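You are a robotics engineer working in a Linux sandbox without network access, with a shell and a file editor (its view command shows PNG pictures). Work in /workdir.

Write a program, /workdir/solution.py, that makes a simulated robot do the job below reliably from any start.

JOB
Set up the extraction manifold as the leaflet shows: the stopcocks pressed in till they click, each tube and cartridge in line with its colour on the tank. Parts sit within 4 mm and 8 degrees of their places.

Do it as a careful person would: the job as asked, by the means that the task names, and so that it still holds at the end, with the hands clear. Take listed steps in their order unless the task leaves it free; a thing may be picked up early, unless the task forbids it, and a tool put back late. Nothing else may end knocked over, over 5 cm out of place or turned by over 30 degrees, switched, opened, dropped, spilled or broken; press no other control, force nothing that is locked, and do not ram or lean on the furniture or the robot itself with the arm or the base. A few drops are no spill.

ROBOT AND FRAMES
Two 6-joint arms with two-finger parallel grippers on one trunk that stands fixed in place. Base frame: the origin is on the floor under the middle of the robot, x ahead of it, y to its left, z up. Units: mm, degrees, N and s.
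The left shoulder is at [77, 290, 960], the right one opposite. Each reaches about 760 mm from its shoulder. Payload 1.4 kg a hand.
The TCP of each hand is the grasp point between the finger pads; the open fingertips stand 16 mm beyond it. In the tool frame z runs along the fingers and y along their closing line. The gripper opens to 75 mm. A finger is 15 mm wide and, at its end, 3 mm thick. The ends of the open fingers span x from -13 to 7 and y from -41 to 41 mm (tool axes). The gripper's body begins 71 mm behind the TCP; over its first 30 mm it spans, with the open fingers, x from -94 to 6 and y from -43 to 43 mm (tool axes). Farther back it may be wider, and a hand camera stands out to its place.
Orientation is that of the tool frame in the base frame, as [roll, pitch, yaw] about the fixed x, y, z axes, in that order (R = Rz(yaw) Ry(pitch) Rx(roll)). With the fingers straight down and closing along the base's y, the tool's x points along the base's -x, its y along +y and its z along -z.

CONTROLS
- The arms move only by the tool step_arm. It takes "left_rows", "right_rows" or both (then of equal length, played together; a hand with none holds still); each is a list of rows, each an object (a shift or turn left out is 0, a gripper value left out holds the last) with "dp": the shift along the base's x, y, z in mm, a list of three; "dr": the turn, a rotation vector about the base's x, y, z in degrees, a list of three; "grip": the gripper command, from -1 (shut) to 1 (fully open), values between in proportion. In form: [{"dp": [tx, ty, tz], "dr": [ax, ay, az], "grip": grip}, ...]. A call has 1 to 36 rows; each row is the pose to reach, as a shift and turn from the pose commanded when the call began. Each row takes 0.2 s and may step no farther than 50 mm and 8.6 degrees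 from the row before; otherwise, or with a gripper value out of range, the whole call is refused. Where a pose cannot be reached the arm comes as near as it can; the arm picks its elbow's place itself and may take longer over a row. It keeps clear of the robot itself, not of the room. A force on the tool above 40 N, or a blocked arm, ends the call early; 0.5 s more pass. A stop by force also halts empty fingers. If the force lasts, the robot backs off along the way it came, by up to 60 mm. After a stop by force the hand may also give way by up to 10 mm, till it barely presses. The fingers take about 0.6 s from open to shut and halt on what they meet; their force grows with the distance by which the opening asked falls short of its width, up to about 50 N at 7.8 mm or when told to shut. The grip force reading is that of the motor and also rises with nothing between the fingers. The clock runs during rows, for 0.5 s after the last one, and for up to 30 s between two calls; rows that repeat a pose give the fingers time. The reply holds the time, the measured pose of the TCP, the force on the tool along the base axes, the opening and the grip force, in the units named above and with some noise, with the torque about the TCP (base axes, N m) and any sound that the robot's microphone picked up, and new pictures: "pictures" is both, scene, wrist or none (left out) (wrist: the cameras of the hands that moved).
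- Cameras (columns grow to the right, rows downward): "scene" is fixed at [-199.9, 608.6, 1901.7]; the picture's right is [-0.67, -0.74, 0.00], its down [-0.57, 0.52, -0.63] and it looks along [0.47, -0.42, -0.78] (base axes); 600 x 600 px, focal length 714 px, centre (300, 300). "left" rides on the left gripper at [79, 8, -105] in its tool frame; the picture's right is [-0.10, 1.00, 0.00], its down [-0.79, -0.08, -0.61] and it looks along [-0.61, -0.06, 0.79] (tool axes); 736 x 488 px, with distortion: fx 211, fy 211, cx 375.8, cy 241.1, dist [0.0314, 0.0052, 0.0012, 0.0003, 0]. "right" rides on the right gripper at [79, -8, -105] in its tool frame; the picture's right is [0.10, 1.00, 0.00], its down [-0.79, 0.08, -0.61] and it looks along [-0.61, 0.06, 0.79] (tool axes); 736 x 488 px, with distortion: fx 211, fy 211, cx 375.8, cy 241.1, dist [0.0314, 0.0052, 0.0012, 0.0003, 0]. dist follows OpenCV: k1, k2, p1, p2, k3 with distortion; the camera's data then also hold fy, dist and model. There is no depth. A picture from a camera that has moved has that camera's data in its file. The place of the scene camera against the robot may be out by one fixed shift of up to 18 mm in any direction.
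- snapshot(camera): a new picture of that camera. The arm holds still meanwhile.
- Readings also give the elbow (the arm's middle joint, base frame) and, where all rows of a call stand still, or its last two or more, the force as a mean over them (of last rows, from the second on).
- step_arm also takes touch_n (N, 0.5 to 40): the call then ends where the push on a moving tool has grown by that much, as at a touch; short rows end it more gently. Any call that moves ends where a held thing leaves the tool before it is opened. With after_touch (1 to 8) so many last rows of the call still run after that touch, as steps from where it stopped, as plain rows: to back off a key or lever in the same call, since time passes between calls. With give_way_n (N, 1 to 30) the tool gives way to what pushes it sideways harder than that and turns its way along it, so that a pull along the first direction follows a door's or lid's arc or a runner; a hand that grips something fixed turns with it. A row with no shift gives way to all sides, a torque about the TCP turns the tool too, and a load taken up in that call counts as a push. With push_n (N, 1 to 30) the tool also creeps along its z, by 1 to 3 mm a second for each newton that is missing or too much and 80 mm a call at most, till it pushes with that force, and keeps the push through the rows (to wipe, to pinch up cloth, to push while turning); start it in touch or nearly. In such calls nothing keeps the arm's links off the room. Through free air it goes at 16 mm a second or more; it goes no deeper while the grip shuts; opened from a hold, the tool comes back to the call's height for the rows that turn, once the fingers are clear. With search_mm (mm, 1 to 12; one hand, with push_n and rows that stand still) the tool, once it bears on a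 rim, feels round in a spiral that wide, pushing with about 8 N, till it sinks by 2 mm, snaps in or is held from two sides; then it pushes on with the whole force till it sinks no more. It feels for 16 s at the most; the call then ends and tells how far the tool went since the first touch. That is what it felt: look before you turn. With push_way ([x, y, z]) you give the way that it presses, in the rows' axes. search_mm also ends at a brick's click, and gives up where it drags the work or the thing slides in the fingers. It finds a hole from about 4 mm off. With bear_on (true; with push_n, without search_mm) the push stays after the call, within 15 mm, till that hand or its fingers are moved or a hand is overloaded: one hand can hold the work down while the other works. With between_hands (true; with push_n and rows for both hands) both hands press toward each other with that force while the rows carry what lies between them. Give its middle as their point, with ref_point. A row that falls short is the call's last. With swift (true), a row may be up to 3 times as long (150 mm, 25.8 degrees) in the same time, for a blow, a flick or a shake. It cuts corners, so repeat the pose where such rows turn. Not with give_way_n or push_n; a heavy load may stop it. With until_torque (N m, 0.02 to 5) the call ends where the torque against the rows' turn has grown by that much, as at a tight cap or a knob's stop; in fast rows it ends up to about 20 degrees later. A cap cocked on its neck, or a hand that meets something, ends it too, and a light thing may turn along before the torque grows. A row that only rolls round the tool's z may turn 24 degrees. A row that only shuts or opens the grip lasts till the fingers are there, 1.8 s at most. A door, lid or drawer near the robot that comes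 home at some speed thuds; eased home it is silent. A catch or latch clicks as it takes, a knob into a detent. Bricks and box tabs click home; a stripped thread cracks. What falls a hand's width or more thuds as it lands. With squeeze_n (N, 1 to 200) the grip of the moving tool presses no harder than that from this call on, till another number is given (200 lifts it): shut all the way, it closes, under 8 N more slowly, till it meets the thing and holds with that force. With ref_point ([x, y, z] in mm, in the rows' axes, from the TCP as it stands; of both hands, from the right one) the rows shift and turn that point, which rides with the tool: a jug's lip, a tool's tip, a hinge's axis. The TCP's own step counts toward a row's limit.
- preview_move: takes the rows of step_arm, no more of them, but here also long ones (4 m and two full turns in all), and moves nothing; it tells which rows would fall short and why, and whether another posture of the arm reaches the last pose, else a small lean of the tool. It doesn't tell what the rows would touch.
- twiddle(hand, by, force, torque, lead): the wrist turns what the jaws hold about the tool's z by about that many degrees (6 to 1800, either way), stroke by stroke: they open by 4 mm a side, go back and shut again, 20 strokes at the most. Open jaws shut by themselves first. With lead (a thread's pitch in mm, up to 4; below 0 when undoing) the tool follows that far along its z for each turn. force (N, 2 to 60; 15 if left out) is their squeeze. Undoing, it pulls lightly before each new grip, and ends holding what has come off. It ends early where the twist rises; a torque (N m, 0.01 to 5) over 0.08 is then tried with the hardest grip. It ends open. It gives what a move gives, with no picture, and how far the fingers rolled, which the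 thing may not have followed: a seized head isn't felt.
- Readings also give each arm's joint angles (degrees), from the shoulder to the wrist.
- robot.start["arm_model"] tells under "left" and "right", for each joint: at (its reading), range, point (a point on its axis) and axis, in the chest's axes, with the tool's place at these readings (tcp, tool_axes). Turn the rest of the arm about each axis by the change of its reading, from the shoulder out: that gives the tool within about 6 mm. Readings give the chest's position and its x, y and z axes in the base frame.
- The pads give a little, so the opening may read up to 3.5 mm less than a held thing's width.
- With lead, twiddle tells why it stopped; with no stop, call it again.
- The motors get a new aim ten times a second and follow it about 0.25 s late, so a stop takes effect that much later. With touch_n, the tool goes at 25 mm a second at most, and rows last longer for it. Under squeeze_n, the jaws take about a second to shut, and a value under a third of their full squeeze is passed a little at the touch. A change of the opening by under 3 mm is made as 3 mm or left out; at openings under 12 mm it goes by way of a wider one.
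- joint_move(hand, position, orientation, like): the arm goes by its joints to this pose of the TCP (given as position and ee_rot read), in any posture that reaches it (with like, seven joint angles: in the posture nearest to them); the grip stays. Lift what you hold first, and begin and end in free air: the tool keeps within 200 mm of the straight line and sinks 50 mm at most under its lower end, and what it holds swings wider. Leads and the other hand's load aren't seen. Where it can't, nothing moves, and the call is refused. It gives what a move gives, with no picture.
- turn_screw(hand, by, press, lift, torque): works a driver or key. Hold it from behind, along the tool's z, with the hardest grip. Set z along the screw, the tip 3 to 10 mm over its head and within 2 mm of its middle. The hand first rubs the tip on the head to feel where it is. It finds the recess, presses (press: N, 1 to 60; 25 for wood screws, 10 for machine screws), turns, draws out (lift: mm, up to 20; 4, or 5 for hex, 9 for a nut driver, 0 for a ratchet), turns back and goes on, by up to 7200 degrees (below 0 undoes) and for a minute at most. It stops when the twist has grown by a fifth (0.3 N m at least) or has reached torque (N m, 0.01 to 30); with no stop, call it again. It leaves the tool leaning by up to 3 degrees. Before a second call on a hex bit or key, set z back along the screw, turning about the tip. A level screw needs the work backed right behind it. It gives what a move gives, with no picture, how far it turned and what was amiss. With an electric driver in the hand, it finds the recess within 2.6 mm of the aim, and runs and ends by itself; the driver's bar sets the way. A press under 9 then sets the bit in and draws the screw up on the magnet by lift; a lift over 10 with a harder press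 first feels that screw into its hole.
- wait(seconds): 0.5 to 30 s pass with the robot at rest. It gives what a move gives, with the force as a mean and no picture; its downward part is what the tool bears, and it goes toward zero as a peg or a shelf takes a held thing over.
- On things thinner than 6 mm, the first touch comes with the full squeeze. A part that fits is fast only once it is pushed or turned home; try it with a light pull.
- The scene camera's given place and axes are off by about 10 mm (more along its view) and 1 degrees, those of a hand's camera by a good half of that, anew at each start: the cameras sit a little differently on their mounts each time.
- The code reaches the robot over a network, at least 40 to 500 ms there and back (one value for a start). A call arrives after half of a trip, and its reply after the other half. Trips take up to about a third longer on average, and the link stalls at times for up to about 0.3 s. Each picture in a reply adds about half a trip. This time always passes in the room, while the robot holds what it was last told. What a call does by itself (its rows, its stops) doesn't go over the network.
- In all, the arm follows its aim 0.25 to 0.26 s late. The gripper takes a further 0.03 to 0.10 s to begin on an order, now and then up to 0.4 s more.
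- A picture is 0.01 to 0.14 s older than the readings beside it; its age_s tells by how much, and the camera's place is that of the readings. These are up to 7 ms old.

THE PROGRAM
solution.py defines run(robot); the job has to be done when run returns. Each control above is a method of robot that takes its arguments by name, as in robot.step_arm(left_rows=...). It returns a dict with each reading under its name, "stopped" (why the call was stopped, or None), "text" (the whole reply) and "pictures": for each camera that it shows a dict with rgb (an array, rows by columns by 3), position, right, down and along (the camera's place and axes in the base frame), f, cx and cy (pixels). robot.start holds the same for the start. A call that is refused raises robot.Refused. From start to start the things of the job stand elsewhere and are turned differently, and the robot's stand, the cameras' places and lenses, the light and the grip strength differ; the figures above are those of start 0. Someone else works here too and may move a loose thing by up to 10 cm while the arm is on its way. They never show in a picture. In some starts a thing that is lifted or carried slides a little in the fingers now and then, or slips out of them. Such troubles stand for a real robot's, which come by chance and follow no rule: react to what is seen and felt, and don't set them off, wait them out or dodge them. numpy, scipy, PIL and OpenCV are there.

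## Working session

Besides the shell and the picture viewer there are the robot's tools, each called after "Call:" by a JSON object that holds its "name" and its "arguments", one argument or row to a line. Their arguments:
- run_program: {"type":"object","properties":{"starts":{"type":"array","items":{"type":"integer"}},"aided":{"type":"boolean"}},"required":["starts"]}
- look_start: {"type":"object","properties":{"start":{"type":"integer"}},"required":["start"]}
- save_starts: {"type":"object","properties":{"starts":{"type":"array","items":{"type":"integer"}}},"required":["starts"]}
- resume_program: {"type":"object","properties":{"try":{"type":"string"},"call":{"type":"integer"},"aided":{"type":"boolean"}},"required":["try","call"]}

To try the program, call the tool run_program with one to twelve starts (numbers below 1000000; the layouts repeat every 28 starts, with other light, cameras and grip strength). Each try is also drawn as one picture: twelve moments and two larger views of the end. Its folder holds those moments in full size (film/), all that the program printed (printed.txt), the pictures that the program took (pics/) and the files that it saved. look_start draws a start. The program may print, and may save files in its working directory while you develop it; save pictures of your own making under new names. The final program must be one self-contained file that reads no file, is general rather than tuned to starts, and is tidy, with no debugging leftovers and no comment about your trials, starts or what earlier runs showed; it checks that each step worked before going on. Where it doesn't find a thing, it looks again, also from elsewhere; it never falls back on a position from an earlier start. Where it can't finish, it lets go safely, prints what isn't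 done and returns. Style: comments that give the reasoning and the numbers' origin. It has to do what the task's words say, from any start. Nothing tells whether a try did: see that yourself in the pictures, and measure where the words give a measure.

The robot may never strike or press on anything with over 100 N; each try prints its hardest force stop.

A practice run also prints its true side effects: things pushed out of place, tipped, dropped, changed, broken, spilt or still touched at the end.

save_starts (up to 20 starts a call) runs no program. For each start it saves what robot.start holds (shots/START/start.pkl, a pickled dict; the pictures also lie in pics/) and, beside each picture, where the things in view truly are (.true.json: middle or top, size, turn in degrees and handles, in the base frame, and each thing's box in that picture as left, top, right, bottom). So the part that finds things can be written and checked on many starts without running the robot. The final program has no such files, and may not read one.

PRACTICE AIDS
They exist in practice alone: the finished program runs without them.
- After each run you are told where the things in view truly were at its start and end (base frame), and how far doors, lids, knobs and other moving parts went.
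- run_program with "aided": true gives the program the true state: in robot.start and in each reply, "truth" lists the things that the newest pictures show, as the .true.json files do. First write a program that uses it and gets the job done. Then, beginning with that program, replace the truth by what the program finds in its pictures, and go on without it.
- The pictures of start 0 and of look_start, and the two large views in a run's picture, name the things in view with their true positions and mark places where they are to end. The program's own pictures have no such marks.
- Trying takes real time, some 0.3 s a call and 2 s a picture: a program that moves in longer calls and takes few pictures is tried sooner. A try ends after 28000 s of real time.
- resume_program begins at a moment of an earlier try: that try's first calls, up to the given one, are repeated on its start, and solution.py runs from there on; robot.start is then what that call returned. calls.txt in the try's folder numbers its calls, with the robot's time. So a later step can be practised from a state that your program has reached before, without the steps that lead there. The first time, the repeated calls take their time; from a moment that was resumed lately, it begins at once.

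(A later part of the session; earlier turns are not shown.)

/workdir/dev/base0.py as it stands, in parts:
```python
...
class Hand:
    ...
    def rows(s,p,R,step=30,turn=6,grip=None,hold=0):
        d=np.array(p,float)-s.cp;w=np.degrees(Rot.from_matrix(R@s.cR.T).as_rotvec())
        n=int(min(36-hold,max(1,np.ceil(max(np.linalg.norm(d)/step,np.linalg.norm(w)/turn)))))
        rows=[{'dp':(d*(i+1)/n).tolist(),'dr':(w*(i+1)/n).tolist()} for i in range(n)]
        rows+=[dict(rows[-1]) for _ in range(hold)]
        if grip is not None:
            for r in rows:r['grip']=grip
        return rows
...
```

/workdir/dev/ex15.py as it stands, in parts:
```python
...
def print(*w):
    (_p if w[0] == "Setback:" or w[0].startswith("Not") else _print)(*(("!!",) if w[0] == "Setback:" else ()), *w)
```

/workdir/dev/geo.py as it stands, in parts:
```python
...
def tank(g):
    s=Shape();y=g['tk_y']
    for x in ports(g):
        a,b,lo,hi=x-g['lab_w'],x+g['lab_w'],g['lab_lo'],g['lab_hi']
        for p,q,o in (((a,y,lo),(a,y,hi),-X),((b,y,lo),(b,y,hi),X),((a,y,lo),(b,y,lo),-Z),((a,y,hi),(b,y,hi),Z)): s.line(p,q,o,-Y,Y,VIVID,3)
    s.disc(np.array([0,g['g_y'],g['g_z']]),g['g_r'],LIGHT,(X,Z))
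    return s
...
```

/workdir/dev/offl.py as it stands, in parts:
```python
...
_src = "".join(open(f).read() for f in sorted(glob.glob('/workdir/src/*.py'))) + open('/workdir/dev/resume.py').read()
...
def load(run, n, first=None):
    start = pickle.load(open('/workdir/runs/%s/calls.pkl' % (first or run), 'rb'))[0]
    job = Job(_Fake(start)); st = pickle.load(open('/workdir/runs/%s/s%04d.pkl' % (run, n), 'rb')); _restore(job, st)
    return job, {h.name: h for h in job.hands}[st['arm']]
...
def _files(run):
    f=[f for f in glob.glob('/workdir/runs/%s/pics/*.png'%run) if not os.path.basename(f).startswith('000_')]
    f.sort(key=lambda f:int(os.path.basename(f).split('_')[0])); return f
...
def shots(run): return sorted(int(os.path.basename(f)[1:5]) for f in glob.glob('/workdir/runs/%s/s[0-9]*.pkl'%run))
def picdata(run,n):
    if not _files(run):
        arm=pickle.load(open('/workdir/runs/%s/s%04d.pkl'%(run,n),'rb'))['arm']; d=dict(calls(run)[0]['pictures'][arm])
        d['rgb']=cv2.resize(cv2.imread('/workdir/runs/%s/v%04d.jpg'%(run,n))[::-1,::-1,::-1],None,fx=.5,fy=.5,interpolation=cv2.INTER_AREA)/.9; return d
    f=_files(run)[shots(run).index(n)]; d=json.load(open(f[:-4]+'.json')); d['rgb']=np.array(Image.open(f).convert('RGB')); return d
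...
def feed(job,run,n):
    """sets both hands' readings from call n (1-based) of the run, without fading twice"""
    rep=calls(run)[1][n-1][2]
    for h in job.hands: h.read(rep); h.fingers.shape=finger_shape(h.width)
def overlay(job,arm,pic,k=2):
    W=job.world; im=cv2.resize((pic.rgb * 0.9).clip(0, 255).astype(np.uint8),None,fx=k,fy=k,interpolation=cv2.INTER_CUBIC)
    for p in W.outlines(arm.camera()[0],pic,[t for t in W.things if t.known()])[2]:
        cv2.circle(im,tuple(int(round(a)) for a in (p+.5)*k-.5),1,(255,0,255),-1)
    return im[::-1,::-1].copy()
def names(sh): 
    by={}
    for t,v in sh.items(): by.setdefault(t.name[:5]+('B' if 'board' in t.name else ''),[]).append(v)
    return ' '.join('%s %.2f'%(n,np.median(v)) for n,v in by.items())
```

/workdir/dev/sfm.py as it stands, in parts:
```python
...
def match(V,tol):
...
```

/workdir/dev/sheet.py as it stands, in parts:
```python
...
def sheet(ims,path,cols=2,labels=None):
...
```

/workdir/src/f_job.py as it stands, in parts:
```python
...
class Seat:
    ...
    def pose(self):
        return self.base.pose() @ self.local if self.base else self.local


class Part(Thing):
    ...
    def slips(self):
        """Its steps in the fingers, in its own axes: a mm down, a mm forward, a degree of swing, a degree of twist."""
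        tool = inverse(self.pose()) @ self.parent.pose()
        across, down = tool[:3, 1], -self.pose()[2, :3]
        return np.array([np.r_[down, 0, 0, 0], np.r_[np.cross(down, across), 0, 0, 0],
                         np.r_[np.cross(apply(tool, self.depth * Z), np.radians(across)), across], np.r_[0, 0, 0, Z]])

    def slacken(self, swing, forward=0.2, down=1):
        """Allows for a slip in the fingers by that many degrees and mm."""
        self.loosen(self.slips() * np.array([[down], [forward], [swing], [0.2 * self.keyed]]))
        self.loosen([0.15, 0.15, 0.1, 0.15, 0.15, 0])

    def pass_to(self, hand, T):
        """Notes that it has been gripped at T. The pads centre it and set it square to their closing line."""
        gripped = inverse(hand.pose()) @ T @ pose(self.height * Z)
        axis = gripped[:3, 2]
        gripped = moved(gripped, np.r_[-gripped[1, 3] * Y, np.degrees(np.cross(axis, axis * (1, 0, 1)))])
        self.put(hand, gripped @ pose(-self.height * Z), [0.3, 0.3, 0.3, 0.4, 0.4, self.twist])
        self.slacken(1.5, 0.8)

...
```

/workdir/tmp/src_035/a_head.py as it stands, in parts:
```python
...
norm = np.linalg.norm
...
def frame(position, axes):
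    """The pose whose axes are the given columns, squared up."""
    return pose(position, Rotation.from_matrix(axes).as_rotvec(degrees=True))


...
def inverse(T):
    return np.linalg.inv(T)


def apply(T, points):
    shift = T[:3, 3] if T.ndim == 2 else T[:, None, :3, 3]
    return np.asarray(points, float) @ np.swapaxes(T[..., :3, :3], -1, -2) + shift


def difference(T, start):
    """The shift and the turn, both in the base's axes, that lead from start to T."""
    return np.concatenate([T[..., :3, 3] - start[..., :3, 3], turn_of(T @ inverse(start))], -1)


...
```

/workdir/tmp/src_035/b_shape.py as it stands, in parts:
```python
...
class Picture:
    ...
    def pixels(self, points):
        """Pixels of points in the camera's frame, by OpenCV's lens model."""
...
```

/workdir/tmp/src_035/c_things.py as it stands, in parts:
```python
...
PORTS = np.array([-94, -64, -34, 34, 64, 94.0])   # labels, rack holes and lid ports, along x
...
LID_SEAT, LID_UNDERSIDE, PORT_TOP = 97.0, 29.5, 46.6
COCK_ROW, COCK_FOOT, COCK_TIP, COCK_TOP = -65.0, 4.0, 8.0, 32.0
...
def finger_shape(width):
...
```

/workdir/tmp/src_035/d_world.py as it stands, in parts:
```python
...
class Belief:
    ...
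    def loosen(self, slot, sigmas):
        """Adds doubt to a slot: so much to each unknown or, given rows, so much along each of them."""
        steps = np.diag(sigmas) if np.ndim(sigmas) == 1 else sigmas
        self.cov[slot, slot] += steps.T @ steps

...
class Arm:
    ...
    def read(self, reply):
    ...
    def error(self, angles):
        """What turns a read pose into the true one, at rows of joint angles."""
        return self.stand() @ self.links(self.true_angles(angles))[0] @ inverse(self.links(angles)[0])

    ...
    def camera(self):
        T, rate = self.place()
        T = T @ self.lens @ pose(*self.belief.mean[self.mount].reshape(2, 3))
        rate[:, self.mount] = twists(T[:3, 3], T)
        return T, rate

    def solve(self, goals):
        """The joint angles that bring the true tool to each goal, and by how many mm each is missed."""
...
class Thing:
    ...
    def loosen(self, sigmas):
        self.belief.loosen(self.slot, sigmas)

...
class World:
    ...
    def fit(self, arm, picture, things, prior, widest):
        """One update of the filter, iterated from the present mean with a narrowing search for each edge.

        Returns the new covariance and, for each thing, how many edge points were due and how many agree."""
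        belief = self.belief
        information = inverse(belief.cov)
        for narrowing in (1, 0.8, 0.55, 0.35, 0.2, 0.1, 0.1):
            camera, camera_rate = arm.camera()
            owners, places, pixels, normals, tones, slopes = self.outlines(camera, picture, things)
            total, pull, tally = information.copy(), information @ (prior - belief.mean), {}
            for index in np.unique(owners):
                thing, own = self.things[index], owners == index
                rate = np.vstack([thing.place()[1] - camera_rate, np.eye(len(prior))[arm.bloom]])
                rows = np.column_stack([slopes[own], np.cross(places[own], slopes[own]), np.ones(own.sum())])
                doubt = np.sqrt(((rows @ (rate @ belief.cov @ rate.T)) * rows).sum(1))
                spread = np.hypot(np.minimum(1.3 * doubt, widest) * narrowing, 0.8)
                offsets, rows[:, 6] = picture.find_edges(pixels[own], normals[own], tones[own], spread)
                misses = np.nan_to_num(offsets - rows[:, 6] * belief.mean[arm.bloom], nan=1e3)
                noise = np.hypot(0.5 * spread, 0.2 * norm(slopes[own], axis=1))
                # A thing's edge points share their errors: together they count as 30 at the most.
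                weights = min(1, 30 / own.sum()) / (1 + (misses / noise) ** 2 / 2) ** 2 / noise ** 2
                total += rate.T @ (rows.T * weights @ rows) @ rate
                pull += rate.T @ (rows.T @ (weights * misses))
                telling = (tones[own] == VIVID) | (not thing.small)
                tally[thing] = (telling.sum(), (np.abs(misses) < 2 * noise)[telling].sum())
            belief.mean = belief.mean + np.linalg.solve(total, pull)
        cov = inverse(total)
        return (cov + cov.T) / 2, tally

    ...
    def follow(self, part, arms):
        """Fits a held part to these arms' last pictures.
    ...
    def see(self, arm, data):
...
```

```bash
cd /workdir; cat src/b_shape.py
```

```text
# ---------------------------------------------------------------- shapes

# How the inside of an edge compares with what lies beyond it in a picture.
LIGHT, DARK, VIVID, ANY = range(4)
# What a spot on a thing looks like. COLOURED is any of the first three.
BLUE, GREEN, YELLOW, RED, COLOURED, WHITE, BLACK = range(7)
COLOUR_NAMES = ["blue", "green", "yellow"]


class Shape:
    """A thing as edges to measure, marks to find it by, and convex solids that hide and obstruct."""

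    def __init__(self, spacing=4.1):
        self.spacing = spacing
        self.edges = np.zeros((0, 16))   # place, tangent, outward, seen face, hidden face, tone
        self.flanks = np.zeros((0, 5))   # point of an upright cylinder's axis, radius, tone
        self.marks = []                  # place, look, and 1 if the place has that look or -1 if it lacks it
        self.solids = []                 # hull, planes, whether opaque

    def mark(self, xs, ys, z, look, sign=1):
        self.marks += [(np.array([x, y, z], float), look, sign) for x in xs for y in ys]

    def edge(self, place, tangent, outward, seen, hidden, tone):
        columns = [np.broadcast_to(v, place.shape) for v in (place, tangent, outward, seen, hidden)]
        self.edges = np.vstack([self.edges, np.column_stack(columns + [np.full(len(place), tone)])])

    def solid(self, corners, opaque=True):
        hull = ConvexHull(np.array(corners, float))
        self.solids.append((hull, np.unique(hull.equations.round(6), axis=0), opaque))

    def line(self, a, b, outward, seen, hidden, tone, trim=1.5):
        a, b = np.array(a, float), np.array(b, float)
        length = norm(b - a)
        if length > 2 * trim:
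            along = np.linspace(trim, length - trim, int(length / self.spacing) + 2)
            self.edge(a + np.outer(along, unit(b - a)), unit(b - a), outward, seen, hidden, tone)

    def spokes(self, radius, axes=(X, Y)):
        angles = np.linspace(0, 2 * np.pi, max(12, int(7 * radius / self.spacing)), endpoint=False)
        return np.outer(np.cos(angles), axes[0]) + np.outer(np.sin(angles), axes[1])

    def box(self, x, y, z, tone=None, trim=6.0, opaque=True, foot=True):
        """Of a box only the outline counts: the edges between a seen and a hidden face, short of round corners.

        Without foot, the lower edges are left out: what stands on a surface meets it in its own shadow."""
        spans = np.array([x, y, z], float)
        self.solid(grid(*spans), opaque)
        for k in range(3 if tone is not None else 0):
            i, j = (k + 1) % 3, (k + 2) % 3
            for high_i, high_j in np.ndindex(2, 2):
                ends = np.zeros((2, 3))
                ends[:, k], ends[:, i], ends[:, j] = spans[k], spans[i, high_i], spans[j, high_j]
                one, other = np.eye(3)[i] * (2 * high_i - 1), np.eye(3)[j] * (2 * high_j - 1)
                if trim < 2 or k < 2 and (foot or ends[0, 2] == z[1]):
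                    self.line(*ends, one + other, one, other, tone, trim)
                    self.line(*ends, one + other, other, one, tone, trim)

    def cylinder(self, z, radius, tone=None, rims="", x=0, y=0, opaque=True):
        """An upright cylinder. Rims: t, b the outline of its top and bottom; n the top's near arc."""
        axis, out = np.array([x, y, 0.0]), self.spokes(radius)
        self.solid([axis + h * Z + radius * spoke for spoke in self.spokes(0) for h in z], opaque)
        if tone is None:
            return
        low, high = (axis + h * Z + radius * out for h in z)
        along = np.cross(Z, out)
        if "t" in rims:
            self.edge(high, along, out + Z, Z, out, tone)
        if "n" in rims:
            self.edge(high, along, Z, out, -out, tone)
        if "b" in rims:
            self.edge(low, along, -Z, out, -out, tone)
        heights = np.linspace(z[0] + 1.5, z[1] - 1.5, int((z[1] - z[0]) / self.spacing * 1.5) + 1)
        self.flanks = np.vstack([self.flanks, [(x, y, h, radius, tone) for h in heights]])

    def disc(self, centre, radius, tone, axes=(X, Y)):
        out, face = self.spokes(radius, axes), np.cross(*axes)
        self.edge(np.array(centre) + radius * out, np.cross(face, out), out, face, -face, tone)

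    def outline(self, eye):
        """The edge points that face the eye, as rows of place, tangent, outward direction and tone."""
        sight = unit(eye - self.edges[:, :3])
        seen, hidden = self.edges[:, 9:12], self.edges[:, 12:15]
        # A flat figure that is seen at under 12 degrees is too thin to tell its two sides apart.
        facing = ((seen * sight).sum(1) > -0.2 * (seen * hidden).sum(1)) & ((hidden * sight).sum(1) < 0)
        rows = [self.edges[facing][:, np.r_[:9, 15]]]
        axis, radius, tone = np.split(self.flanks, [3, 4], axis=1)
        level = (eye - axis) * (1, 1, 0)
        near = np.minimum(radius / (norm(level, axis=1, keepdims=True) + 1e-9), 0.99)
        for sign in (1, -1):
            side = near * unit(level) + sign * np.sqrt(1 - near ** 2) * np.cross(Z, unit(level))
            rows.append(np.hstack([axis + radius * side, np.broadcast_to(Z, side.shape), side, tone]))
        return np.vstack(rows)

    def hides(self, eye, points, margins):
        """Which points lie behind a solid, seen from the eye, with the solids grown by each point's margin."""
        hidden = np.zeros(len(points), bool)
        rays = (points - eye).T
        for _, planes, opaque in self.solids:
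            if opaque:
                rate = planes[:, :3] @ rays + 1e-9
                cross = (margins - (planes[:, :3] @ eye + planes[:, 3])[:, None]) / rate
                hidden |= np.where(rate < 0, cross, 0).max(0) < np.where(rate > 0, cross, 1).min(0).clip(max=1)
        return hidden

    def corners(self):
        return np.vstack([hull.points for hull, _, _ in self.solids])

    def skin(self, spacing):
        """Points all over the solids, about that far apart."""
        points = []
        for hull, _, _ in self.solids:
            for corners in hull.points[hull.simplices]:
                n = int(norm(corners - np.roll(corners, 1, 0), axis=1).max() / spacing) + 1
                points += [np.array([i, j, n - i - j]) / n @ corners for i in range(n + 1) for j in range(n + 1 - i)]
        points = np.array(points)
        return points[np.unique((points / spacing * (1.3, 4, 1.3)).round(), axis=0, return_index=True)[1]]

    def patches(self, count, random):
        """Up to that many equal patches of its sides: their places, their normals, and which solid each is on.

        Its ends are left out, for they are hollow or in the shade."""
        hulls = [hull for hull, _, _ in self.solids]
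        corners = np.vstack([hull.points[hull.simplices] for hull in hulls])
        normals = np.vstack([hull.equations[:, :3] for hull in hulls])
        owners = np.repeat(np.arange(len(hulls)), [len(hull.simplices) for hull in hulls])
        areas = norm(np.cross(corners[:, 1] - corners[:, 0], corners[:, 2] - corners[:, 0]), axis=1).cumsum()
        faces = np.searchsorted(areas, (np.arange(count) + 0.5) / count * areas[-1])
        places = np.einsum("nk,nki->ni", random.dirichlet(np.ones(3), count), corners[faces])
        outside = (self.distance(places + 0.05 * normals[faces], 1) > 0) & (np.abs(normals[faces, 2]) < 0.5)
        return places[outside], normals[faces][outside], owners[faces][outside]

    def distance(self, points, enough):
        """How far each point is outside the solids, or at least `enough`."""
        nearest = np.full(len(points), float(enough))
        for hull, planes, _ in self.solids:
            near = ((points > hull.min_bound - enough) & (points < hull.max_bound + enough)).all(1)
            to_faces = (points[near] @ planes[:, :3].T + planes[:, 3]).max(1)
            nearest[near] = np.minimum(nearest[near], to_faces)
        return nearest


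def distances(poses, points, obstacles, enough):
    """For each pose of a body, how near each of these points comes to the table or an obstacle; at most `enough`."""
    places = apply(poses, points).reshape(-1, 3)
    nearest = np.minimum(places[:, 2] - TABLE, enough)
    for shape, T in obstacles:
        corners = apply(T, shape.corners())
        near = ((places > corners.min(0) - enough) & (places < corners.max(0) + enough)).all(1)
        nearest[near] = np.minimum(nearest[near], shape.distance(apply(inverse(T), places[near]), enough))
    return nearest.reshape(len(poses), len(points))


def clearance(poses, points, obstacles, enough):
    return distances(poses, points, obstacles, enough).min(1)


# ---------------------------------------------------------------- pictures

class Picture:
    GREY = np.array([125, 130, 131], np.float32)    # the table's colour in a picture in which white has no cast

    def __init__(self, data):
        self.rgb = np.array(data["rgb"], np.float32)
        self.size = np.array(self.rgb.shape[1::-1])
        self.focus = np.array([data["f"], data.get("fy", data["f"])])
        self.middle = np.array([data["cx"], data["cy"]])
        self.distortion = data.get("dist", np.zeros(5))
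        self.looks = None

    def pixels(self, points):
        """Pixels of points in the camera's frame, by OpenCV's lens model."""
        depth = np.maximum(points[..., 2], 1.0)
        x, y = points[..., 0] / depth, points[..., 1] / depth
        k1, k2, p1, p2, k3 = self.distortion
        r = x * x + y * y
        gain = 1 + r * (k1 + r * (k2 + r * k3))
        bent = np.stack([x * gain + 2 * p1 * x * y + p2 * (r + 2 * x * x),
                         y * gain + 2 * p2 * x * y + p1 * (r + 2 * y * y)], -1)
        return np.clip(bent * self.focus + self.middle, -1e4, 1e4)

    def rays(self):
        """For each pixel, the point that it shows at a depth of 1."""
        lens = np.column_stack([np.diag(np.r_[self.focus, 0])[:, :2], np.r_[self.middle, 1]])
        pixels = grid(*map(np.arange, self.size[::-1]))[:, None, ::-1].astype(float)
        flat = cv2.undistortPoints(pixels, lens, np.array(self.distortion, float)).reshape(*self.size[::-1], 2)
        return np.dstack([flat, np.ones(self.size[::-1])])

    def shows(self, pixels, margin=6):
        return ((pixels > margin) & (pixels < self.size - 1 - margin)).all(-1)

    def sample(self, pixels):
        """Colours at an array of rows by columns of pixels."""
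        return cv2.remap(self.rgb, pixels.astype(np.float32), None, cv2.INTER_CUBIC, borderMode=cv2.BORDER_REPLICATE)

    def classify(self, grey):
        """Evens out exposure and cast by the table's grey, and notes how much each pixel has each look, from 0 to 1."""
        self.rgb *= self.GREY / grey
        red, green, blue = np.moveaxis(self.rgb / self.GREY, 2, 0)
        high, low = np.maximum(np.maximum(red, green), blue), np.minimum(np.minimum(red, green), blue)
        leads = [blue - np.maximum(red, green), green - np.maximum(red, blue),
                 np.minimum(red, green) - blue - 1.2 * np.abs(red - green) + 0.3 * np.maximum(red - green, 0),
                 red - 1.3 * np.maximum(green, blue)]
        hues = [np.clip((lead / (high + 0.15) - 0.1) / 0.12, 0, 1) for lead in leads]
        # White parts are about twice as bright as the table, the black ones half as bright.
        self.looks = np.array(hues + [np.maximum.reduce(hues[:3]), np.clip((low - 1.25) / 0.3, 0, 1),
                                      np.clip((0.8 - high) / 0.2, 0, 1)], np.float32)

    def trace(self, pixels, normals, tones, reach):
        """Walks along each normal in half pixels. Returns the steps and, at each, the picture's slope, the contrast
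        of an edge of the wanted tone (0 for none), and whether the inside is the lighter side."""
        steps = np.arange(-reach - 3, reach + 3.1, 0.5)
        line = pixels[:, None] + steps[:, None] * normals[:, None]
        beside = normals[:, None, ::-1] * (1, -1)
        profile = sum(self.sample(line + k * beside) for k in (-1, 0, 1)) / 3
        slope = norm(profile[:, 4:-2] - profile[:, 2:-4], axis=2)
        inside, outside = profile[:, :-6], profile[:, 6:]
        lighter = inside.mean(2) - outside.mean(2)
        # Saturation, damped in the dark. Burnt-out white would take on a tint from the evening out.
        richer = np.subtract(*(250 * np.ptp(side.clip(max=220), axis=2) / (side.max(2) + 80)
                               for side in (inside, outside)))
        contrast = np.choose(tones[:, None], [lighter, -lighter, np.where(richer > 17, richer, 0), np.abs(lighter)])
        peak = np.zeros(slope.shape, bool)
        peak[:, 1:-1] = (slope[:, 1:-1] > slope[:, :-2]) & (slope[:, 1:-1] >= slope[:, 2:])
        # A step of 10 grey levels stands clear of the grain; one of 60 is as good as any.
        return steps[3:-3], slope, peak * (contrast > 10) * np.minimum(contrast, 60), np.sign(lighter)

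    def find_edges(self, pixels, normals, tones, spread):
        """For each expected edge point: how far along its normal the picture has it (NaN for nowhere), and
        whether it is lighter inside. Spread is how far off the expectation may be, in pixels."""
        steps, slope, contrast, lighter = self.trace(pixels, normals, tones, min(2.5 * spread.max(), 40))
        score = contrast * np.exp(-0.5 * (steps / spread[:, None]) ** 2)
        rows, best = np.arange(len(pixels)), np.clip(score.argmax(1), 1, len(steps) - 2)
        before, at, after = (slope[rows, best + k] for k in (-1, 0, 1))
        offset = steps[best] + 0.25 * (before - after) / np.minimum(before - 2 * at + after, -1e-6)
        found = (score[rows, best] > 0) & (np.abs(steps[best]) < 2.5 * spread)
        return np.where(found, offset, np.nan), lighter[rows, best]

    def support(self, pixels, normals, tones, shifts):
        """For each row of shifts along the normals, how well the edge points would then lie on the picture's edges.

        An edge counts for more where it is the only one far and wide, as the borders of a coloured band are."""
        steps, _, contrast, _ = self.trace(pixels, normals, tones, 40)
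        near = grey_dilation(np.minimum(contrast / 40, 1), structure=-(np.arange(-5, 6)[None] / 5) ** 2)
        evidence = np.log1p(near / (0.1 + near.mean(1, keepdims=True)))
        columns = np.clip(2 * (shifts - steps[0]) + 0.5, 0, len(steps) - 1).astype(int)
        return evidence[np.arange(len(pixels)), columns].sum(1)
```

```bash
cd /workdir/dev; cat > rp.py <<'EOF'
"""replay of a plain run's pictures on the state of a logged run of the same start"""
from offl import *
def pdata(run,name):
    f='/workdir/runs/%s/pics/%s'%(run,name); d=json.load(open(f+'.json')); d['rgb']=np.array(Image.open(f+'.png').convert('RGB')); return d
def set_arm(h,d,width):
    cam=frame(d['position'],np.transpose([d[k] for k in ('right','down','along')])); R=cam@inverse(h.lens)
    goal=h.error(h.angles[None])[0]@R
    for _ in range(3):
        a=h.solve(goal[None])[0]; goal=h.error(a)[0]@R
    full=np.zeros(7); full[h.joints]=a[0]
    h.read({h.name+'_ee_rot':Rotation.from_matrix(R[:3,:3]).as_euler('xyz',degrees=True),h.name+'_position':R[:3,3],h.name+'_joint angles':full,h.name+'_width':width,h.name+'_force':[0,0,0]})
    h.fingers.shape=finger_shape(width)
def look(job,run,name,width):
    h=job.left if 'left' in name else job.right; d=pdata(run,name); set_arm(h,d,width)
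    h.picture=lambda: (setattr(h,'last',job.world.see(h,d)),h.last)[1]
    p0=h.pose(); sh=h.look(); print(name,'jump',difference(h.pose(),p0)[:3],names(sh)); return h
EOF
cat > t78.py <<'EOF'
from rp import *
run='035_start233'
job,_=load('036_start233',761); W=job.world; R,L=job.right,job.left
job.lid.loosen([2,2,0.3,0.2,0.2,1]); job.tank.loosen([1,1,0,0,0,.5])
for n in ('729_right','730_left','751_right','752_left','751_right','752_left'): look(job,run,n,25 if 'left' in n or n>'74' else 11.4)
part=W.things[20]
look(job,run,'756_right',25); look(job,run,'760_right',25)
set_arm(R,pdata(run,'763_right'),11.4); T=part.pose(); part.pass_to(R,T); R.held=part
g=pose(part.height*Z); inh=lambda: inverse(R.pose())@part.pose()@g; H0=inh()
seat=job.lid.pose()@pose((PORTS[5],0,PORT_TOP-COCK_TIP)); ims=[]
def fol(arms):
    n=[]; fit=W.fit; W.fit=lambda *a:(n.append(fit(*a)),n[-1])[1]
    W.follow(part,arms); del W.fit
    print('   follow',len(n),[tuple(map(int,t.get(part,(0,0)))) for _,t in n[:len(arms)]],'in hand',difference(inh(),H0),'vs seat',difference(part.pose(),job.lid.pose()@pose((PORTS[5],0,PORT_TOP-COCK_TIP))))
    for a in arms:
        im=overlay(job,a,a.last,5); px=(a.last.size-1-a.last.pixels(apply(inverse(a.camera()[0]),apply(part.pose(),15*Z))))*5; x,y=px.astype(int)
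        ims.append(im[max(y-150,0):y+190,max(x-180,0):x+180])
if __name__=='__main__':
    for n in ('763_right','766_right'): fol([look(job,run,n,11.4)])
    for a,b in ((772,773),(775,776),(778,779),(792,793)):
        fol([look(job,run,'%d_right'%a,11.4),look(job,run,'%d_left'%b,25)])
    from sheet import sheet; sheet(ims,'/workdir/tmp/s0.png',4)
EOF
export OMP_NUM_THREADS=1 OPENBLAS_NUM_THREADS=1; python t78.py
```

```text
729_right jump [-0.15  0.03 -0.14] tank 0.87 tube B 1.00 cartrB 1.00 rack 0.16 lid 0.90 stopc 1.00
730_left jump [-0.43 -0.26  0.24] tank 0.98 rack 0.01 lid 0.94 stopc 1.00
751_right jump [ 0.15 -0.75 -0.73] tank 0.83 tube B 1.00 cartrB 1.00 rack 0.17 lid 0.97 stopc 1.00
752_left jump [-0.2  -0.29 -0.31] tank 0.84 rack 0.02 lid 0.87 stopc 1.00
751_right jump [-0.06 -0.05 -0.03] tank 0.83 tube B 1.00 cartrB 1.00 rack 0.14 lid 0.97 stopc 1.00
752_left jump [-0.05 -0.07 -0.06] tank 0.78 rack 0.01 lid 0.94 stopc 1.00
756_right jump [ 0.35  0.6  -0.04] cartrB 0.92 rack 0.18 tube 0.67 stopc 1.00 cartr 1.00
760_right jump [-0.04  0.47  0.3 ] cartrB 0.95 stopc 1.00 cartr 1.00
763_right jump [ 0.46 -0.4  -0.11] cartrB 0.95 cartr 1.00 stopc 1.00
   follow 1 [(22, 18)] in hand [-0.26  0.27  0.38 -0.52 -0.   -0.82] vs seat [-152.67 -339.83 -123.87   -0.3    -0.73   21.86]
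766_right jump [ 0.08  0.24 -0.3 ] cartrB 0.90 tube 0.58 cartr 1.00 stopc 1.00
   follow 1 [(22, 16)] in hand [-0.53  0.21  0.89 -0.13 -0.2  -0.32] vs seat [-151.9  -339.42  -98.92   -0.3    -1.01   21.29]
772_right jump [ 0.09 -0.46 -0.02] tank 0.84 tube B 1.00 cartrB 1.00 rack 0.19 lid 0.91 stopc 1.00
773_left jump [ 0.04 -0.37  0.38] tank 0.97 rack 0.02 lid 0.93 stopc 1.00
   follow 56 [(22, 18), (22, 2)] in hand [-0.16  0.46 -0.15 -1.38 -0.73 -2.58] vs seat [ 1.65 -0.06 28.21 -0.02 -1.22  3.36]
775_right jump [ 0.4  -0.49 -0.76] tank 0.80 tube B 1.00 cartrB 1.00 rack 0.09 lid 0.90 tube 0.00 stopc 1.00
776_left jump [-0.06 -0.06  0.05] tank 0.98 rack 0.03 lid 0.93 stopc 1.00
   follow 2 [(22, 18), (22, 13)] in hand [-0.15  0.2  -0.03 -1.21  0.05 -1.89] vs seat [  1.52   1.    14.1   -0.64 -14.51   2.36]
778_right jump [-0.3   0.52 -0.46] tank 0.88 tube B 1.00 rack 0.11 lid 0.96 tube 0.00 stopc 1.00
779_left jump [-0.   -0.01  0.03] tank 1.00 rack 0.02 lid 0.93 stopc 1.00
   follow 2 [(22, 18), (22, 13)] in hand [-0.12  0.08  0.03 -1.16  0.36 -1.49] vs seat [  4.17   0.58  18.86  -0.25 -15.7    1.79]
792_right jump [0.   0.65 0.77] tank 0.85 cartrB 1.00 rack 0.16 lid 0.91 tube 0.05 stopc 1.00
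793_left jump [-0.07 -0.12 -0.08] tank 0.99 rack 0.06 lid 0.92 stopc 1.00
   follow 2 [(22, 19), (22, 13)] in hand [-0.12 -0.03 -0.21 -1.12  0.62 -1.2 ] vs seat [  4.86   0.76   7.94  -0.15 -15.77   1.25]
```

View /workdir/tmp/s0.png

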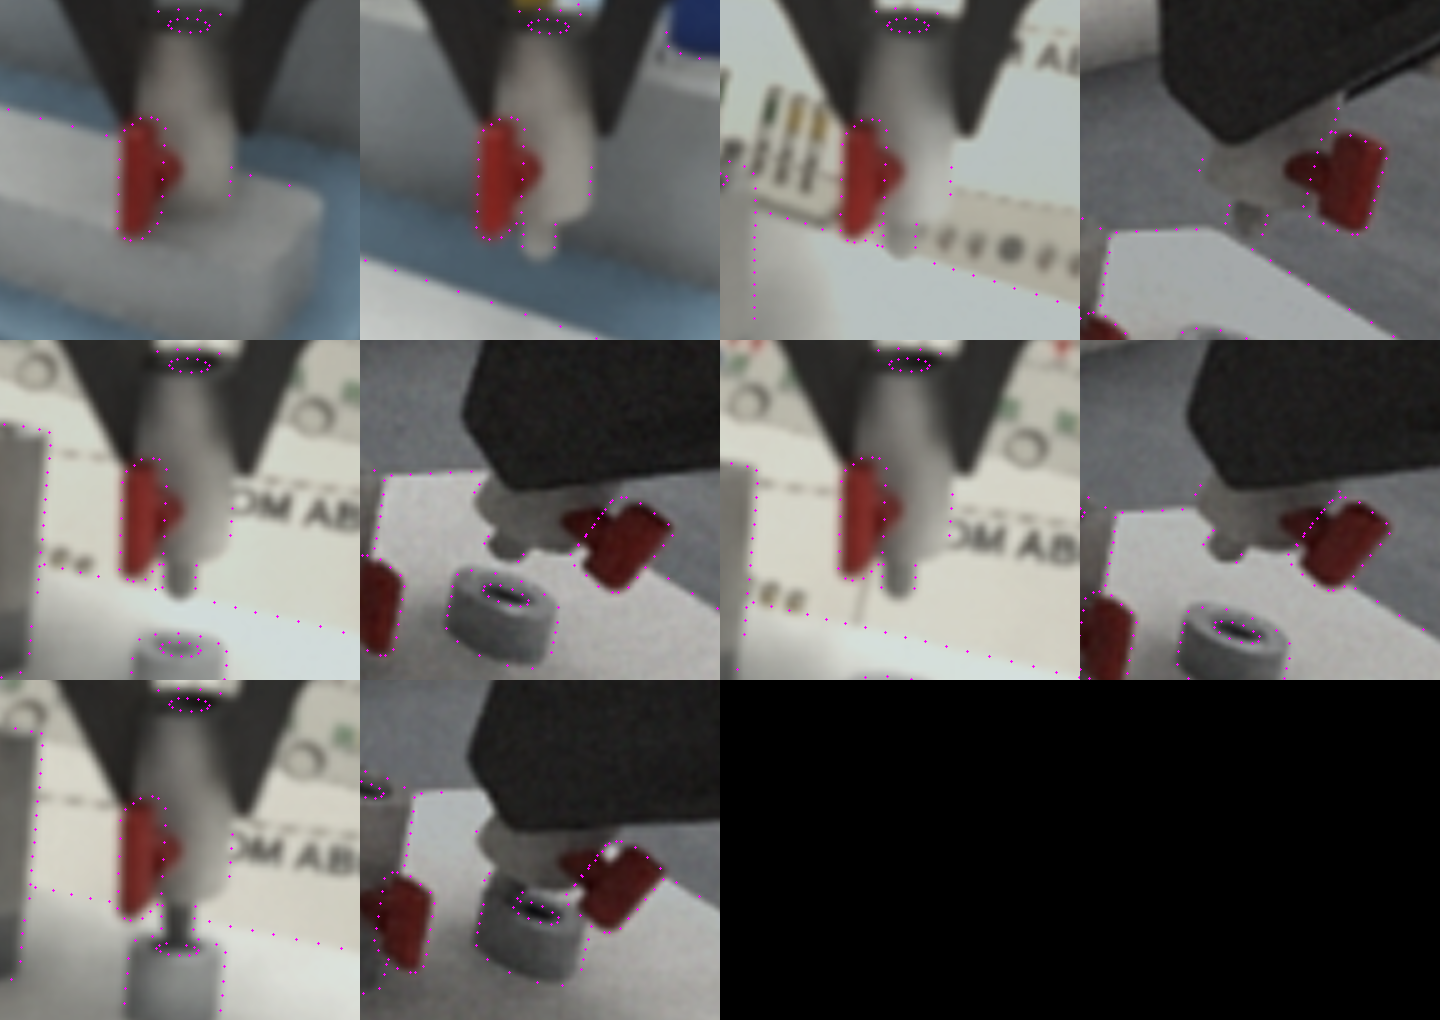

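```bash
cd /workdir/dev; cat > t79.py <<'EOF'
import glob,re,numpy as np
for d in sorted(glob.glob('/workdir/runs/02[0168]_start*')+glob.glob('/workdir/runs/03[046]_start*')):
    try: L=open(d+'/log.txt').read().split('\n')
    except Exception: continue
    for i,l in enumerate(L):
        m=re.match(r'(\d+)\s+JUMP held (\w+) (\[.*?\]) \[(.*)\]',l)
        if m:
            v=np.array(m.group(4).split(),float)
            if abs(v[4])>7 or np.linalg.norm(v[:3])>4:
                prev=[x for x in L[max(0,i-12):i] if re.match(r'\d+ \* (lower|press|pick|watch|plan)',x)]
                print(d.split('/')[-1],m.group(1),m.group(2),m.group(3),v,'| after',prev[-1].split()[2] if prev else '-')
EOF
python t79.py
```

```text
026_start144 967 cartridge [(0, 0)] [ 1.4 -0.6 -3.   0.  -9.4  0.5] | after plan
026_start144 969 cartridge [(15, 5)] [-3.1  0.2  3.4 -0.   7.7 -0. ] | after pick
026_start156 892 cartridge [(1, 0), (15, 5)] [ -0.    0.5  -0.8   0.3 -11.7  -0.3] | after press
028_start200 376 lid [(374, 122), (257, 102)] [ 3.3  0.1  4.4 -0.4 -0.4 -0.3] | after watch
028_start204 759 stopcock [(20, 15), (18, 7)] [-0.5  0.2  1.7 -0.2  7.6 -0.8] | after lower
028_start205 755 stopcock [(22, 3)] [ 3.1 -1.6  0.6  6.  14.7  4. ] | after plan
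028_start205 757 stopcock [(22, 15)] [-2.4  0.9  4.8  1.1 -2.6  0.3] | after pick
028_start205 762 stopcock [(22, 10), (0, 0)] [  0.6   1.5   0.9   0.9 -20.8   0.9] | after watch
028_start205 861 stopcock [(17, 0)] [ 4.3 -1.8  7.7 -0.   0.  -0. ] | after plan
028_start206 368 lid [(365, 107), (302, 135)] [ 3.6 -0.   5.1 -0.5  0.5 -0.5] | after watch
028_start207 367 lid [(376, 56), (250, 43)] [ 6.1  0.2  7.9 -2.5  0.1 -3.6] | after watch
028_start207 504 stopcock [(22, 6)] [ 0.   0.9 -1.9  5.8 10.5  2.9] | after plan
028_start208 343 lid [(315, 67), (309, 137)] [ 3.4  0.2  3.8 -0.8  0.1 -0.4] | after watch
030_start213 707 stopcock [(22, 12)] [-2.1  0.3  0.6  1.1 15.1  1.8] | after watch
```

```bash
cd /workdir/dev; cat > t80.py <<'EOF'
from t78 import *
for n in ('763_right','766_right'): fol([look(job,run,n,11.4)])
arms=[look(job,run,'772_right',11.4),look(job,run,'773_left',25)]
belief=W.belief; part.slacken(0.3); mean,cov,slips=belief.mean,belief.cov,part.slips()
turns=[(s,0) for s in range(-15,16,5)]+[(0,-4),(0,4)]
for slip in [None]+[(d,0,*t) for d in (0,4) for t in turns]:
    belief.mean,belief.cov=mean.copy(),cov.copy(); c=[]
    if slip:
        belief.mean[part.slot]+=slip@slips; part.slacken(2.5,1.5,2); part.loosen([.4,.4,.4,1,1,2])
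    for a in arms:
        belief.cov,t=W.fit(a,a.last,[part],belief.mean,8); c.append(tuple(map(int,t.get(part,(0,0)))))
    due,ag=np.sum(c,0); print(slip,c,round((ag-due/2)/54-(0.08+0.005*np.abs(slip).sum() if slip else 0),3),difference(inh(),H0))
EOF
export OMP_NUM_THREADS=1 OPENBLAS_NUM_THREADS=1; python t80.py | tail -20
```

```text
773_left jump [ 0.04 -0.37  0.38] tank 0.97 rack 0.02 lid 0.93 stopc 1.00
None [(22, 18), (22, 2)] -0.037 [-0.83  0.25  1.59 -0.1   0.09 -0.18]
(0, 0, -15, 0) [(22, 15), (22, 2)] -0.248 [ -0.78   0.35  -0.1    0.29 -13.54   0.28]
(0, 0, -10, 0) [(22, 19), (22, 2)] -0.149 [-1.05  0.31  1.1   0.17 -7.42  0.45]
(0, 0, -5, 0) [(22, 19), (22, 2)] -0.124 [-1.26  0.5   1.56 -0.33 -5.43 -0.22]
(0, 0, 0, 0) [(22, 18), (22, 2)] -0.117 [-1.36  0.34  2.49 -0.25 -1.25  0.12]
(0, 0, 5, 0) [(22, 18), (22, 4)] -0.105 [-0.29 -0.02  1.44 -0.92  3.65 -0.15]
(0, 0, 10, 0) [(22, 17), (22, 13)] 0.018 [-0.37  0.12  3.05 -0.82 12.8  -0.46]
(0, 0, 15, 0) [(22, 17), (22, 11)] -0.044 [-0.2   0.12  3.62 -0.81 15.81 -0.58]
(0, 0, 0, -4) [(22, 19), (22, 2)] -0.119 [-1.23  0.03  2.41  0.42 -1.44  2.12]
(0, 0, 0, 4) [(22, 19), (22, 15)] 0.122 [-0.16  0.46 -0.15 -1.38 -0.73 -2.58]
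(4, 0, -15, 0) [(22, 7), (22, 1)] -0.434 [  1.36   0.5    4.9    0.13 -13.5   -0.15]
(4, 0, -10, 0) [(22, 6), (22, 0)] -0.446 [  2.47   0.27   3.54  -0.57 -11.57  -0.7 ]
(4, 0, -5, 0) [(22, 9), (22, 4)] -0.292 [ 0.3   0.45  4.91  0.13 -2.09 -0.44]
(4, 0, 0, 0) [(22, 9), (22, 8)] -0.193 [ 1.74 -0.04  2.76 -0.67  1.23 -0.2 ]
(4, 0, 5, 0) [(22, 10), (22, 7)] -0.218 [ 1.18  0.01  2.73 -0.57  4.89 -0.28]
(4, 0, 10, 0) [(22, 15), (22, 11)] -0.076 [-0.2   0.1   3.57 -0.86 14.72 -0.64]
(4, 0, 15, 0) [(22, 15), (22, 11)] -0.101 [-0.07  0.13  3.55 -0.96 15.67 -0.76]
(4, 0, 0, -4) [(22, 9), (22, 4)] -0.287 [ 0.95 -0.05  4.11  0.4   1.92  1.24]
(4, 0, 0, 4) [(22, 10), (22, 8)] -0.194 [ 1.64  0.38  3.   -1.69  2.07 -2.24]
```

```bash
cd /workdir/dev; cat > t81.py <<'EOF'
"""caches the state just before the first two-camera follow of each held small part that then went in at once"""
from offl import *
import re
out=[]; k=int(sys.argv[1])
runs=[os.path.basename(d) for d in sorted(glob.glob('/workdir/runs/02[68]_start*')+glob.glob('/workdir/runs/03[06]_start*'))][k::2]
for run in runs:
    L=open('/workdir/runs/%s/log.txt'%run).read().split('\n'); seq=None
    if len(_files(run))!=len(shots(run)): print(run,'pics',len(_files(run)),len(shots(run)))
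    for l in L:
        m=re.match(r'(\d+) \* pick (stopcock|cartridge|tube)',l)
        if m: seq=dict(kind=m.group(2),pairs=[],lowers=0); continue
        if not seq: continue
        m=re.match(r'(\d+)\s+(follow|JUMP held) \w+ \[\(\d+, \d+\), \(',l)
        if m and not seq['lowers']: seq['pairs'].append(int(m.group(1)))
        m=re.match(r'(\d+) \* lower \w+ ([0-9.]+)',l)
        if m:
            seq['lowers']+=1
            if seq['lowers']==2:
                if m.group(2).endswith('.8') and len(seq['pairs'])>=2: out.append((run,seq['kind'],seq['pairs']))
                seq=None
pickle.dump(out,open('/workdir/tmp/seqs%d.pkl'%k,'wb')); print(len(out),[sum(o[1]==q for o in out) for q in ('stopcock','cartridge','tube')])
EOF
sed -i 's/^from offl import \*$/from offl import *\nfrom offl import _files/' t81.py; export OMP_NUM_THREADS=1 OPENBLAS_NUM_THREADS=1; python t81.py 0; python t81.py 1
```

```text
343 [128, 101, 114]
334 [121, 99, 114]
```

```bash
cd /workdir/dev; cat > t82.py <<'EOF'
"""t82.py k tag kinds step: all hypotheses of the fan for perturbed priors"""
import offl,sys,re,inspect
from offl import *
k,tag,kinds,stepn=int(sys.argv[1]),sys.argv[2],sys.argv[3].split(','),int(sys.argv[4])
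src=offl._src.replace("tally[thing] = (telling.sum(), (np.abs(misses) < 2 * noise)[telling].sum())","tally[thing] = (telling.sum(), (np.abs(misses) < 2 * noise)[telling].sum()); EXTRA[thing] = ((~telling).sum(), (np.abs(misses) < 2 * noise)[~telling].sum())")
if os.path.exists('var_%s.py'%tag): exec(open('var_%s.py'%tag).read())
offl.EXTRA=EXTRA={}; exec(compile(src,'all','exec'),offl.__dict__)
def looked(job,run,n,h):
    d=picdata(run,n); h.picture=lambda:(setattr(h,'last',job.world.see(h,d)),h.last)[1]; h.look()
res=[]
for run,kind,pairs in [s for s in pickle.load(open('/workdir/tmp/seqs%d.pkl'%k,'rb')) if s[1] in kinds][::stepn]:
    n=pairs[0]; sh=shots(run)
    j2,_=load(run,sh[sh.index(pairs[-1])+1]); h2=[h for h in j2.hands if h.held][0]; truth=inverse(h2.pose())@h2.held.pose()
    job,a=load(run,n-1); W=job.world; b=a.other; part=a.held
    if not part: continue
    looked(job,run,n-1,a); feed(job,run,n); looked(job,run,n,b)
    belief=W.belief; part.slacken(0.3); mean0,cov,slips=belief.mean,belief.cov,part.slips()
    turns=[(s,0) for s in range(-15,16,5)]+[(0,t) for t in (-8,-4,4,8)]*part.keyed
    perts=[(0,0,0,0)]+[(0,0,0,5),(0,0,0,-5)]*part.keyed+[(0,0,12,0),(0,0,-12,0),(-5,0,0,0)]
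    for pert in perts:
        mean=mean0.copy(); mean[part.slot]+=pert@slips; rows=[]
        for slip in [None]+[(d,0,*t) for d in (0,4,9) for t in turns]:
            belief.mean,belief.cov=mean.copy(),cov.copy(); c=[]
            if slip:
                belief.mean[part.slot]+=slip@slips; part.slacken(2.5,1.5,2); part.loosen([.4,.4,.4,1,1,2*part.keyed])
            for arm in (a,b):
                EXTRA.clear(); belief.cov,t=W.fit(arm,arm.last,[part],belief.mean,8); c+=[*t.get(part,(0,0)),*EXTRA.get(part,(0,0))]
            rows.append(np.r_[slip or (np.nan,)*4,c,difference(inverse(a.pose())@part.pose(),truth)])
            if not slip and pert==(0,0,0,0) and c[1]+c[5]>0.8*(c[0]+c[4]): break
        res.append((run,n,kind,pert,np.array(rows)))
    pickle.dump(res,open('/workdir/tmp/fan_%s_%d.pkl'%(tag,k),'wb'))
EOF
export OMP_NUM_THREADS=1 OPENBLAS_NUM_THREADS=1; (timeout 560 python t82.py 0 base stopcock 3 & timeout 560 python t82.py 1 base stopcock 3; wait); python -c "
import pickle
for k in (0,1): print(len(pickle.load(open('/workdir/tmp/fan_base_%d.pkl'%k,'rb'))))"
```

```text
144
144
```

```bash
cd /workdir/dev; cat > t83.py <<'EOF'
import pickle,sys,numpy as np
np.set_printoptions(precision=1,suppress=True,linewidth=200)
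res=sum((pickle.load(open('/workdir/tmp/fan_%s_%d.pkl'%(sys.argv[1],k),'rb')) for k in (0,1)),[])
def choose(R,w=0,tw=4,base=0.08,ks=0.005,kt=0.005,kd=0.005,gate=0.7,wd=0.5):
    due,ag,odue,oag=R[:,4]+R[:,8],R[:,5]+R[:,9],R[:,6]+R[:,10],R[:,7]+R[:,11]
    if len(R)==1 or ag[0]>gate*due[0]: return 0
    odds=np.nan_to_num(base+kd*R[:,0]+ks*abs(R[:,2])+kt*abs(R[:,3])); odds[abs(R[:,3])>tw]=9
    return np.argmax((ag-due/2+w*(oag-wd*odue))/(due[0]+10)-odds)
perts=list(dict.fromkeys(r[3] for r in res)); print(perts)
def ev(**kw):
    out=[]
    for p in perts:
        e=np.array([r[4][choose(r[4],**kw),12:] for r in res if r[3]==p]); tip=np.linalg.norm(e[:,:3],axis=1)
        out.append('%2d/%2d'%((tip>2.5).sum(),(tip>5).sum()))
    print(kw,len(e),' | '.join(out))
if __name__=='__main__':
    ev()
    for tw in (4,8):
        for w in (0,0.3,0.5,1): ev(tw=tw,w=w)
    for w in (0.5,1):
        for wd in (0,0.3): ev(tw=8,w=w,wd=wd)
    for ks in (0.003,0.01): ev(tw=8,w=0.5,ks=ks)
    ev(tw=8,w=0.5,base=0.04); ev(tw=8,w=0.5,gate=0.8); ev(tw=8,w=1,gate=0.8)
    print('oracle',[int(sum(np.linalg.norm(r[4][:,12:15],axis=1).min()>2.5 for r in res if r[3]==p)) for p in perts])
    R=np.array([r[4][0] for r in res if r[3]==perts[0]]); print(R[:,4:12].mean(0))
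EOF
python t83.py base
```

```text
[(0, 0, 0, 0), (0, 0, 0, 5), (0, 0, 0, -5), (0, 0, 12, 0), (0, 0, -12, 0), (-5, 0, 0, 0)]
{} 48  0/ 0 |  1/ 0 |  1/ 0 | 24/ 6 | 12/ 1 |  2/ 2
{'tw': 4, 'w': 0} 48  0/ 0 |  1/ 0 |  1/ 0 | 24/ 6 | 12/ 1 |  2/ 2
{'tw': 4, 'w': 0.3} 48  0/ 0 |  1/ 0 |  1/ 0 | 20/ 3 |  9/ 1 |  1/ 1
{'tw': 4, 'w': 0.5} 48  0/ 0 |  1/ 0 |  1/ 0 | 17/ 3 |  8/ 2 |  1/ 1
{'tw': 4, 'w': 1} 48  0/ 0 |  1/ 0 |  1/ 0 | 13/ 3 |  6/ 3 |  2/ 1
{'tw': 8, 'w': 0} 48  0/ 0 |  1/ 0 |  1/ 0 | 24/ 6 | 12/ 1 |  2/ 2
{'tw': 8, 'w': 0.3} 48  0/ 0 |  1/ 0 |  1/ 0 | 20/ 3 |  9/ 1 |  1/ 1
{'tw': 8, 'w': 0.5} 48  0/ 0 |  1/ 0 |  1/ 0 | 17/ 3 |  8/ 2 |  1/ 1
{'tw': 8, 'w': 1} 48  0/ 0 |  1/ 0 |  1/ 0 | 13/ 3 |  6/ 3 |  2/ 1
{'tw': 8, 'w': 0.5, 'wd': 0} 48  0/ 0 |  1/ 0 |  1/ 0 | 12/ 2 |  9/ 1 |  1/ 1
{'tw': 8, 'w': 0.5, 'wd': 0.3} 48  0/ 0 |  1/ 0 |  1/ 0 | 13/ 2 |  8/ 1 |  1/ 1
{'tw': 8, 'w': 1, 'wd': 0} 48  0/ 0 |  1/ 0 |  0/ 0 |  9/ 2 |  9/ 3 |  1/ 1
{'tw': 8, 'w': 1, 'wd': 0.3} 48  0/ 0 |  1/ 0 |  1/ 0 | 10/ 2 |  6/ 2 |  1/ 1
{'tw': 8, 'w': 0.5, 'ks': 0.003} 48  0/ 0 |  1/ 0 |  1/ 0 | 12/ 2 |  3/ 1 |  1/ 1
{'tw': 8, 'w': 0.5, 'ks': 0.01} 48  0/ 0 |  1/ 0 |  1/ 0 | 27/10 | 14/ 3 |  1/ 1
{'tw': 8, 'w': 0.5, 'base': 0.04} 48  0/ 0 |  1/ 0 |  1/ 0 | 12/ 3 |  7/ 1 |  1/ 1
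{'tw': 8, 'w': 0.5, 'gate': 0.8} 48  0/ 0 |  1/ 0 |  1/ 0 | 14/ 2 |  8/ 2 |  1/ 1
{'tw': 8, 'w': 1, 'gate': 0.8} 48  0/ 0 |  1/ 0 |  2/ 0 |  9/ 2 |  6/ 3 |  2/ 1
oracle [0, 0, 0, 0, 0, 0]
[21.8 17.4 20.9  9.7 19.6 13.1 12.7  6.3]
```

```bash
cd /workdir/dev; export OMP_NUM_THREADS=1 OPENBLAS_NUM_THREADS=1; (timeout 420 python t82.py 0 cart cartridge 4 & timeout 420 python t82.py 1 cart cartridge 4; wait); python t83.py cart
```

```text
[(0, 0, 0, 0), (0, 0, 12, 0), (0, 0, -12, 0), (-5, 0, 0, 0)]
{} 51  0/ 0 |  4/ 2 |  2/ 0 |  2/ 0
{'tw': 4, 'w': 0} 51  0/ 0 |  4/ 2 |  2/ 0 |  2/ 0
{'tw': 4, 'w': 0.3} 51  0/ 0 |  3/ 2 |  1/ 0 |  2/ 0
{'tw': 4, 'w': 0.5} 51  0/ 0 |  3/ 2 |  0/ 0 |  2/ 0
{'tw': 4, 'w': 1} 51  0/ 0 |  2/ 2 |  1/ 0 |  2/ 0
{'tw': 8, 'w': 0} 51  0/ 0 |  4/ 2 |  2/ 0 |  2/ 0
{'tw': 8, 'w': 0.3} 51  0/ 0 |  3/ 2 |  1/ 0 |  2/ 0
{'tw': 8, 'w': 0.5} 51  0/ 0 |  3/ 2 |  0/ 0 |  2/ 0
{'tw': 8, 'w': 1} 51  0/ 0 |  2/ 2 |  1/ 0 |  2/ 0
{'tw': 8, 'w': 0.5, 'wd': 0} 51  0/ 0 |  3/ 2 |  0/ 0 |  2/ 0
{'tw': 8, 'w': 0.5, 'wd': 0.3} 51  0/ 0 |  3/ 2 |  0/ 0 |  2/ 0
{'tw': 8, 'w': 1, 'wd': 0} 51  0/ 0 |  3/ 2 |  0/ 0 |  2/ 0
{'tw': 8, 'w': 1, 'wd': 0.3} 51  0/ 0 |  2/ 2 |  0/ 0 |  2/ 0
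{'tw': 8, 'w': 0.5, 'ks': 0.003} 51  0/ 0 |  2/ 2 |  0/ 0 |  2/ 0
{'tw': 8, 'w': 0.5, 'ks': 0.01} 51  0/ 0 |  3/ 2 |  2/ 0 |  2/ 0
{'tw': 8, 'w': 0.5, 'base': 0.04} 51  0/ 0 |  3/ 2 |  0/ 0 |  2/ 0
{'tw': 8, 'w': 0.5, 'gate': 0.8} 51  0/ 0 |  2/ 1 |  0/ 0 |  0/ 0
{'tw': 8, 'w': 1, 'gate': 0.8} 51  0/ 0 |  1/ 1 |  1/ 0 |  0/ 0
oracle [0, 0, 0, 0]
[33.9 25.8 16.7  9.3 22.  19.3 15.2  9.8]
```

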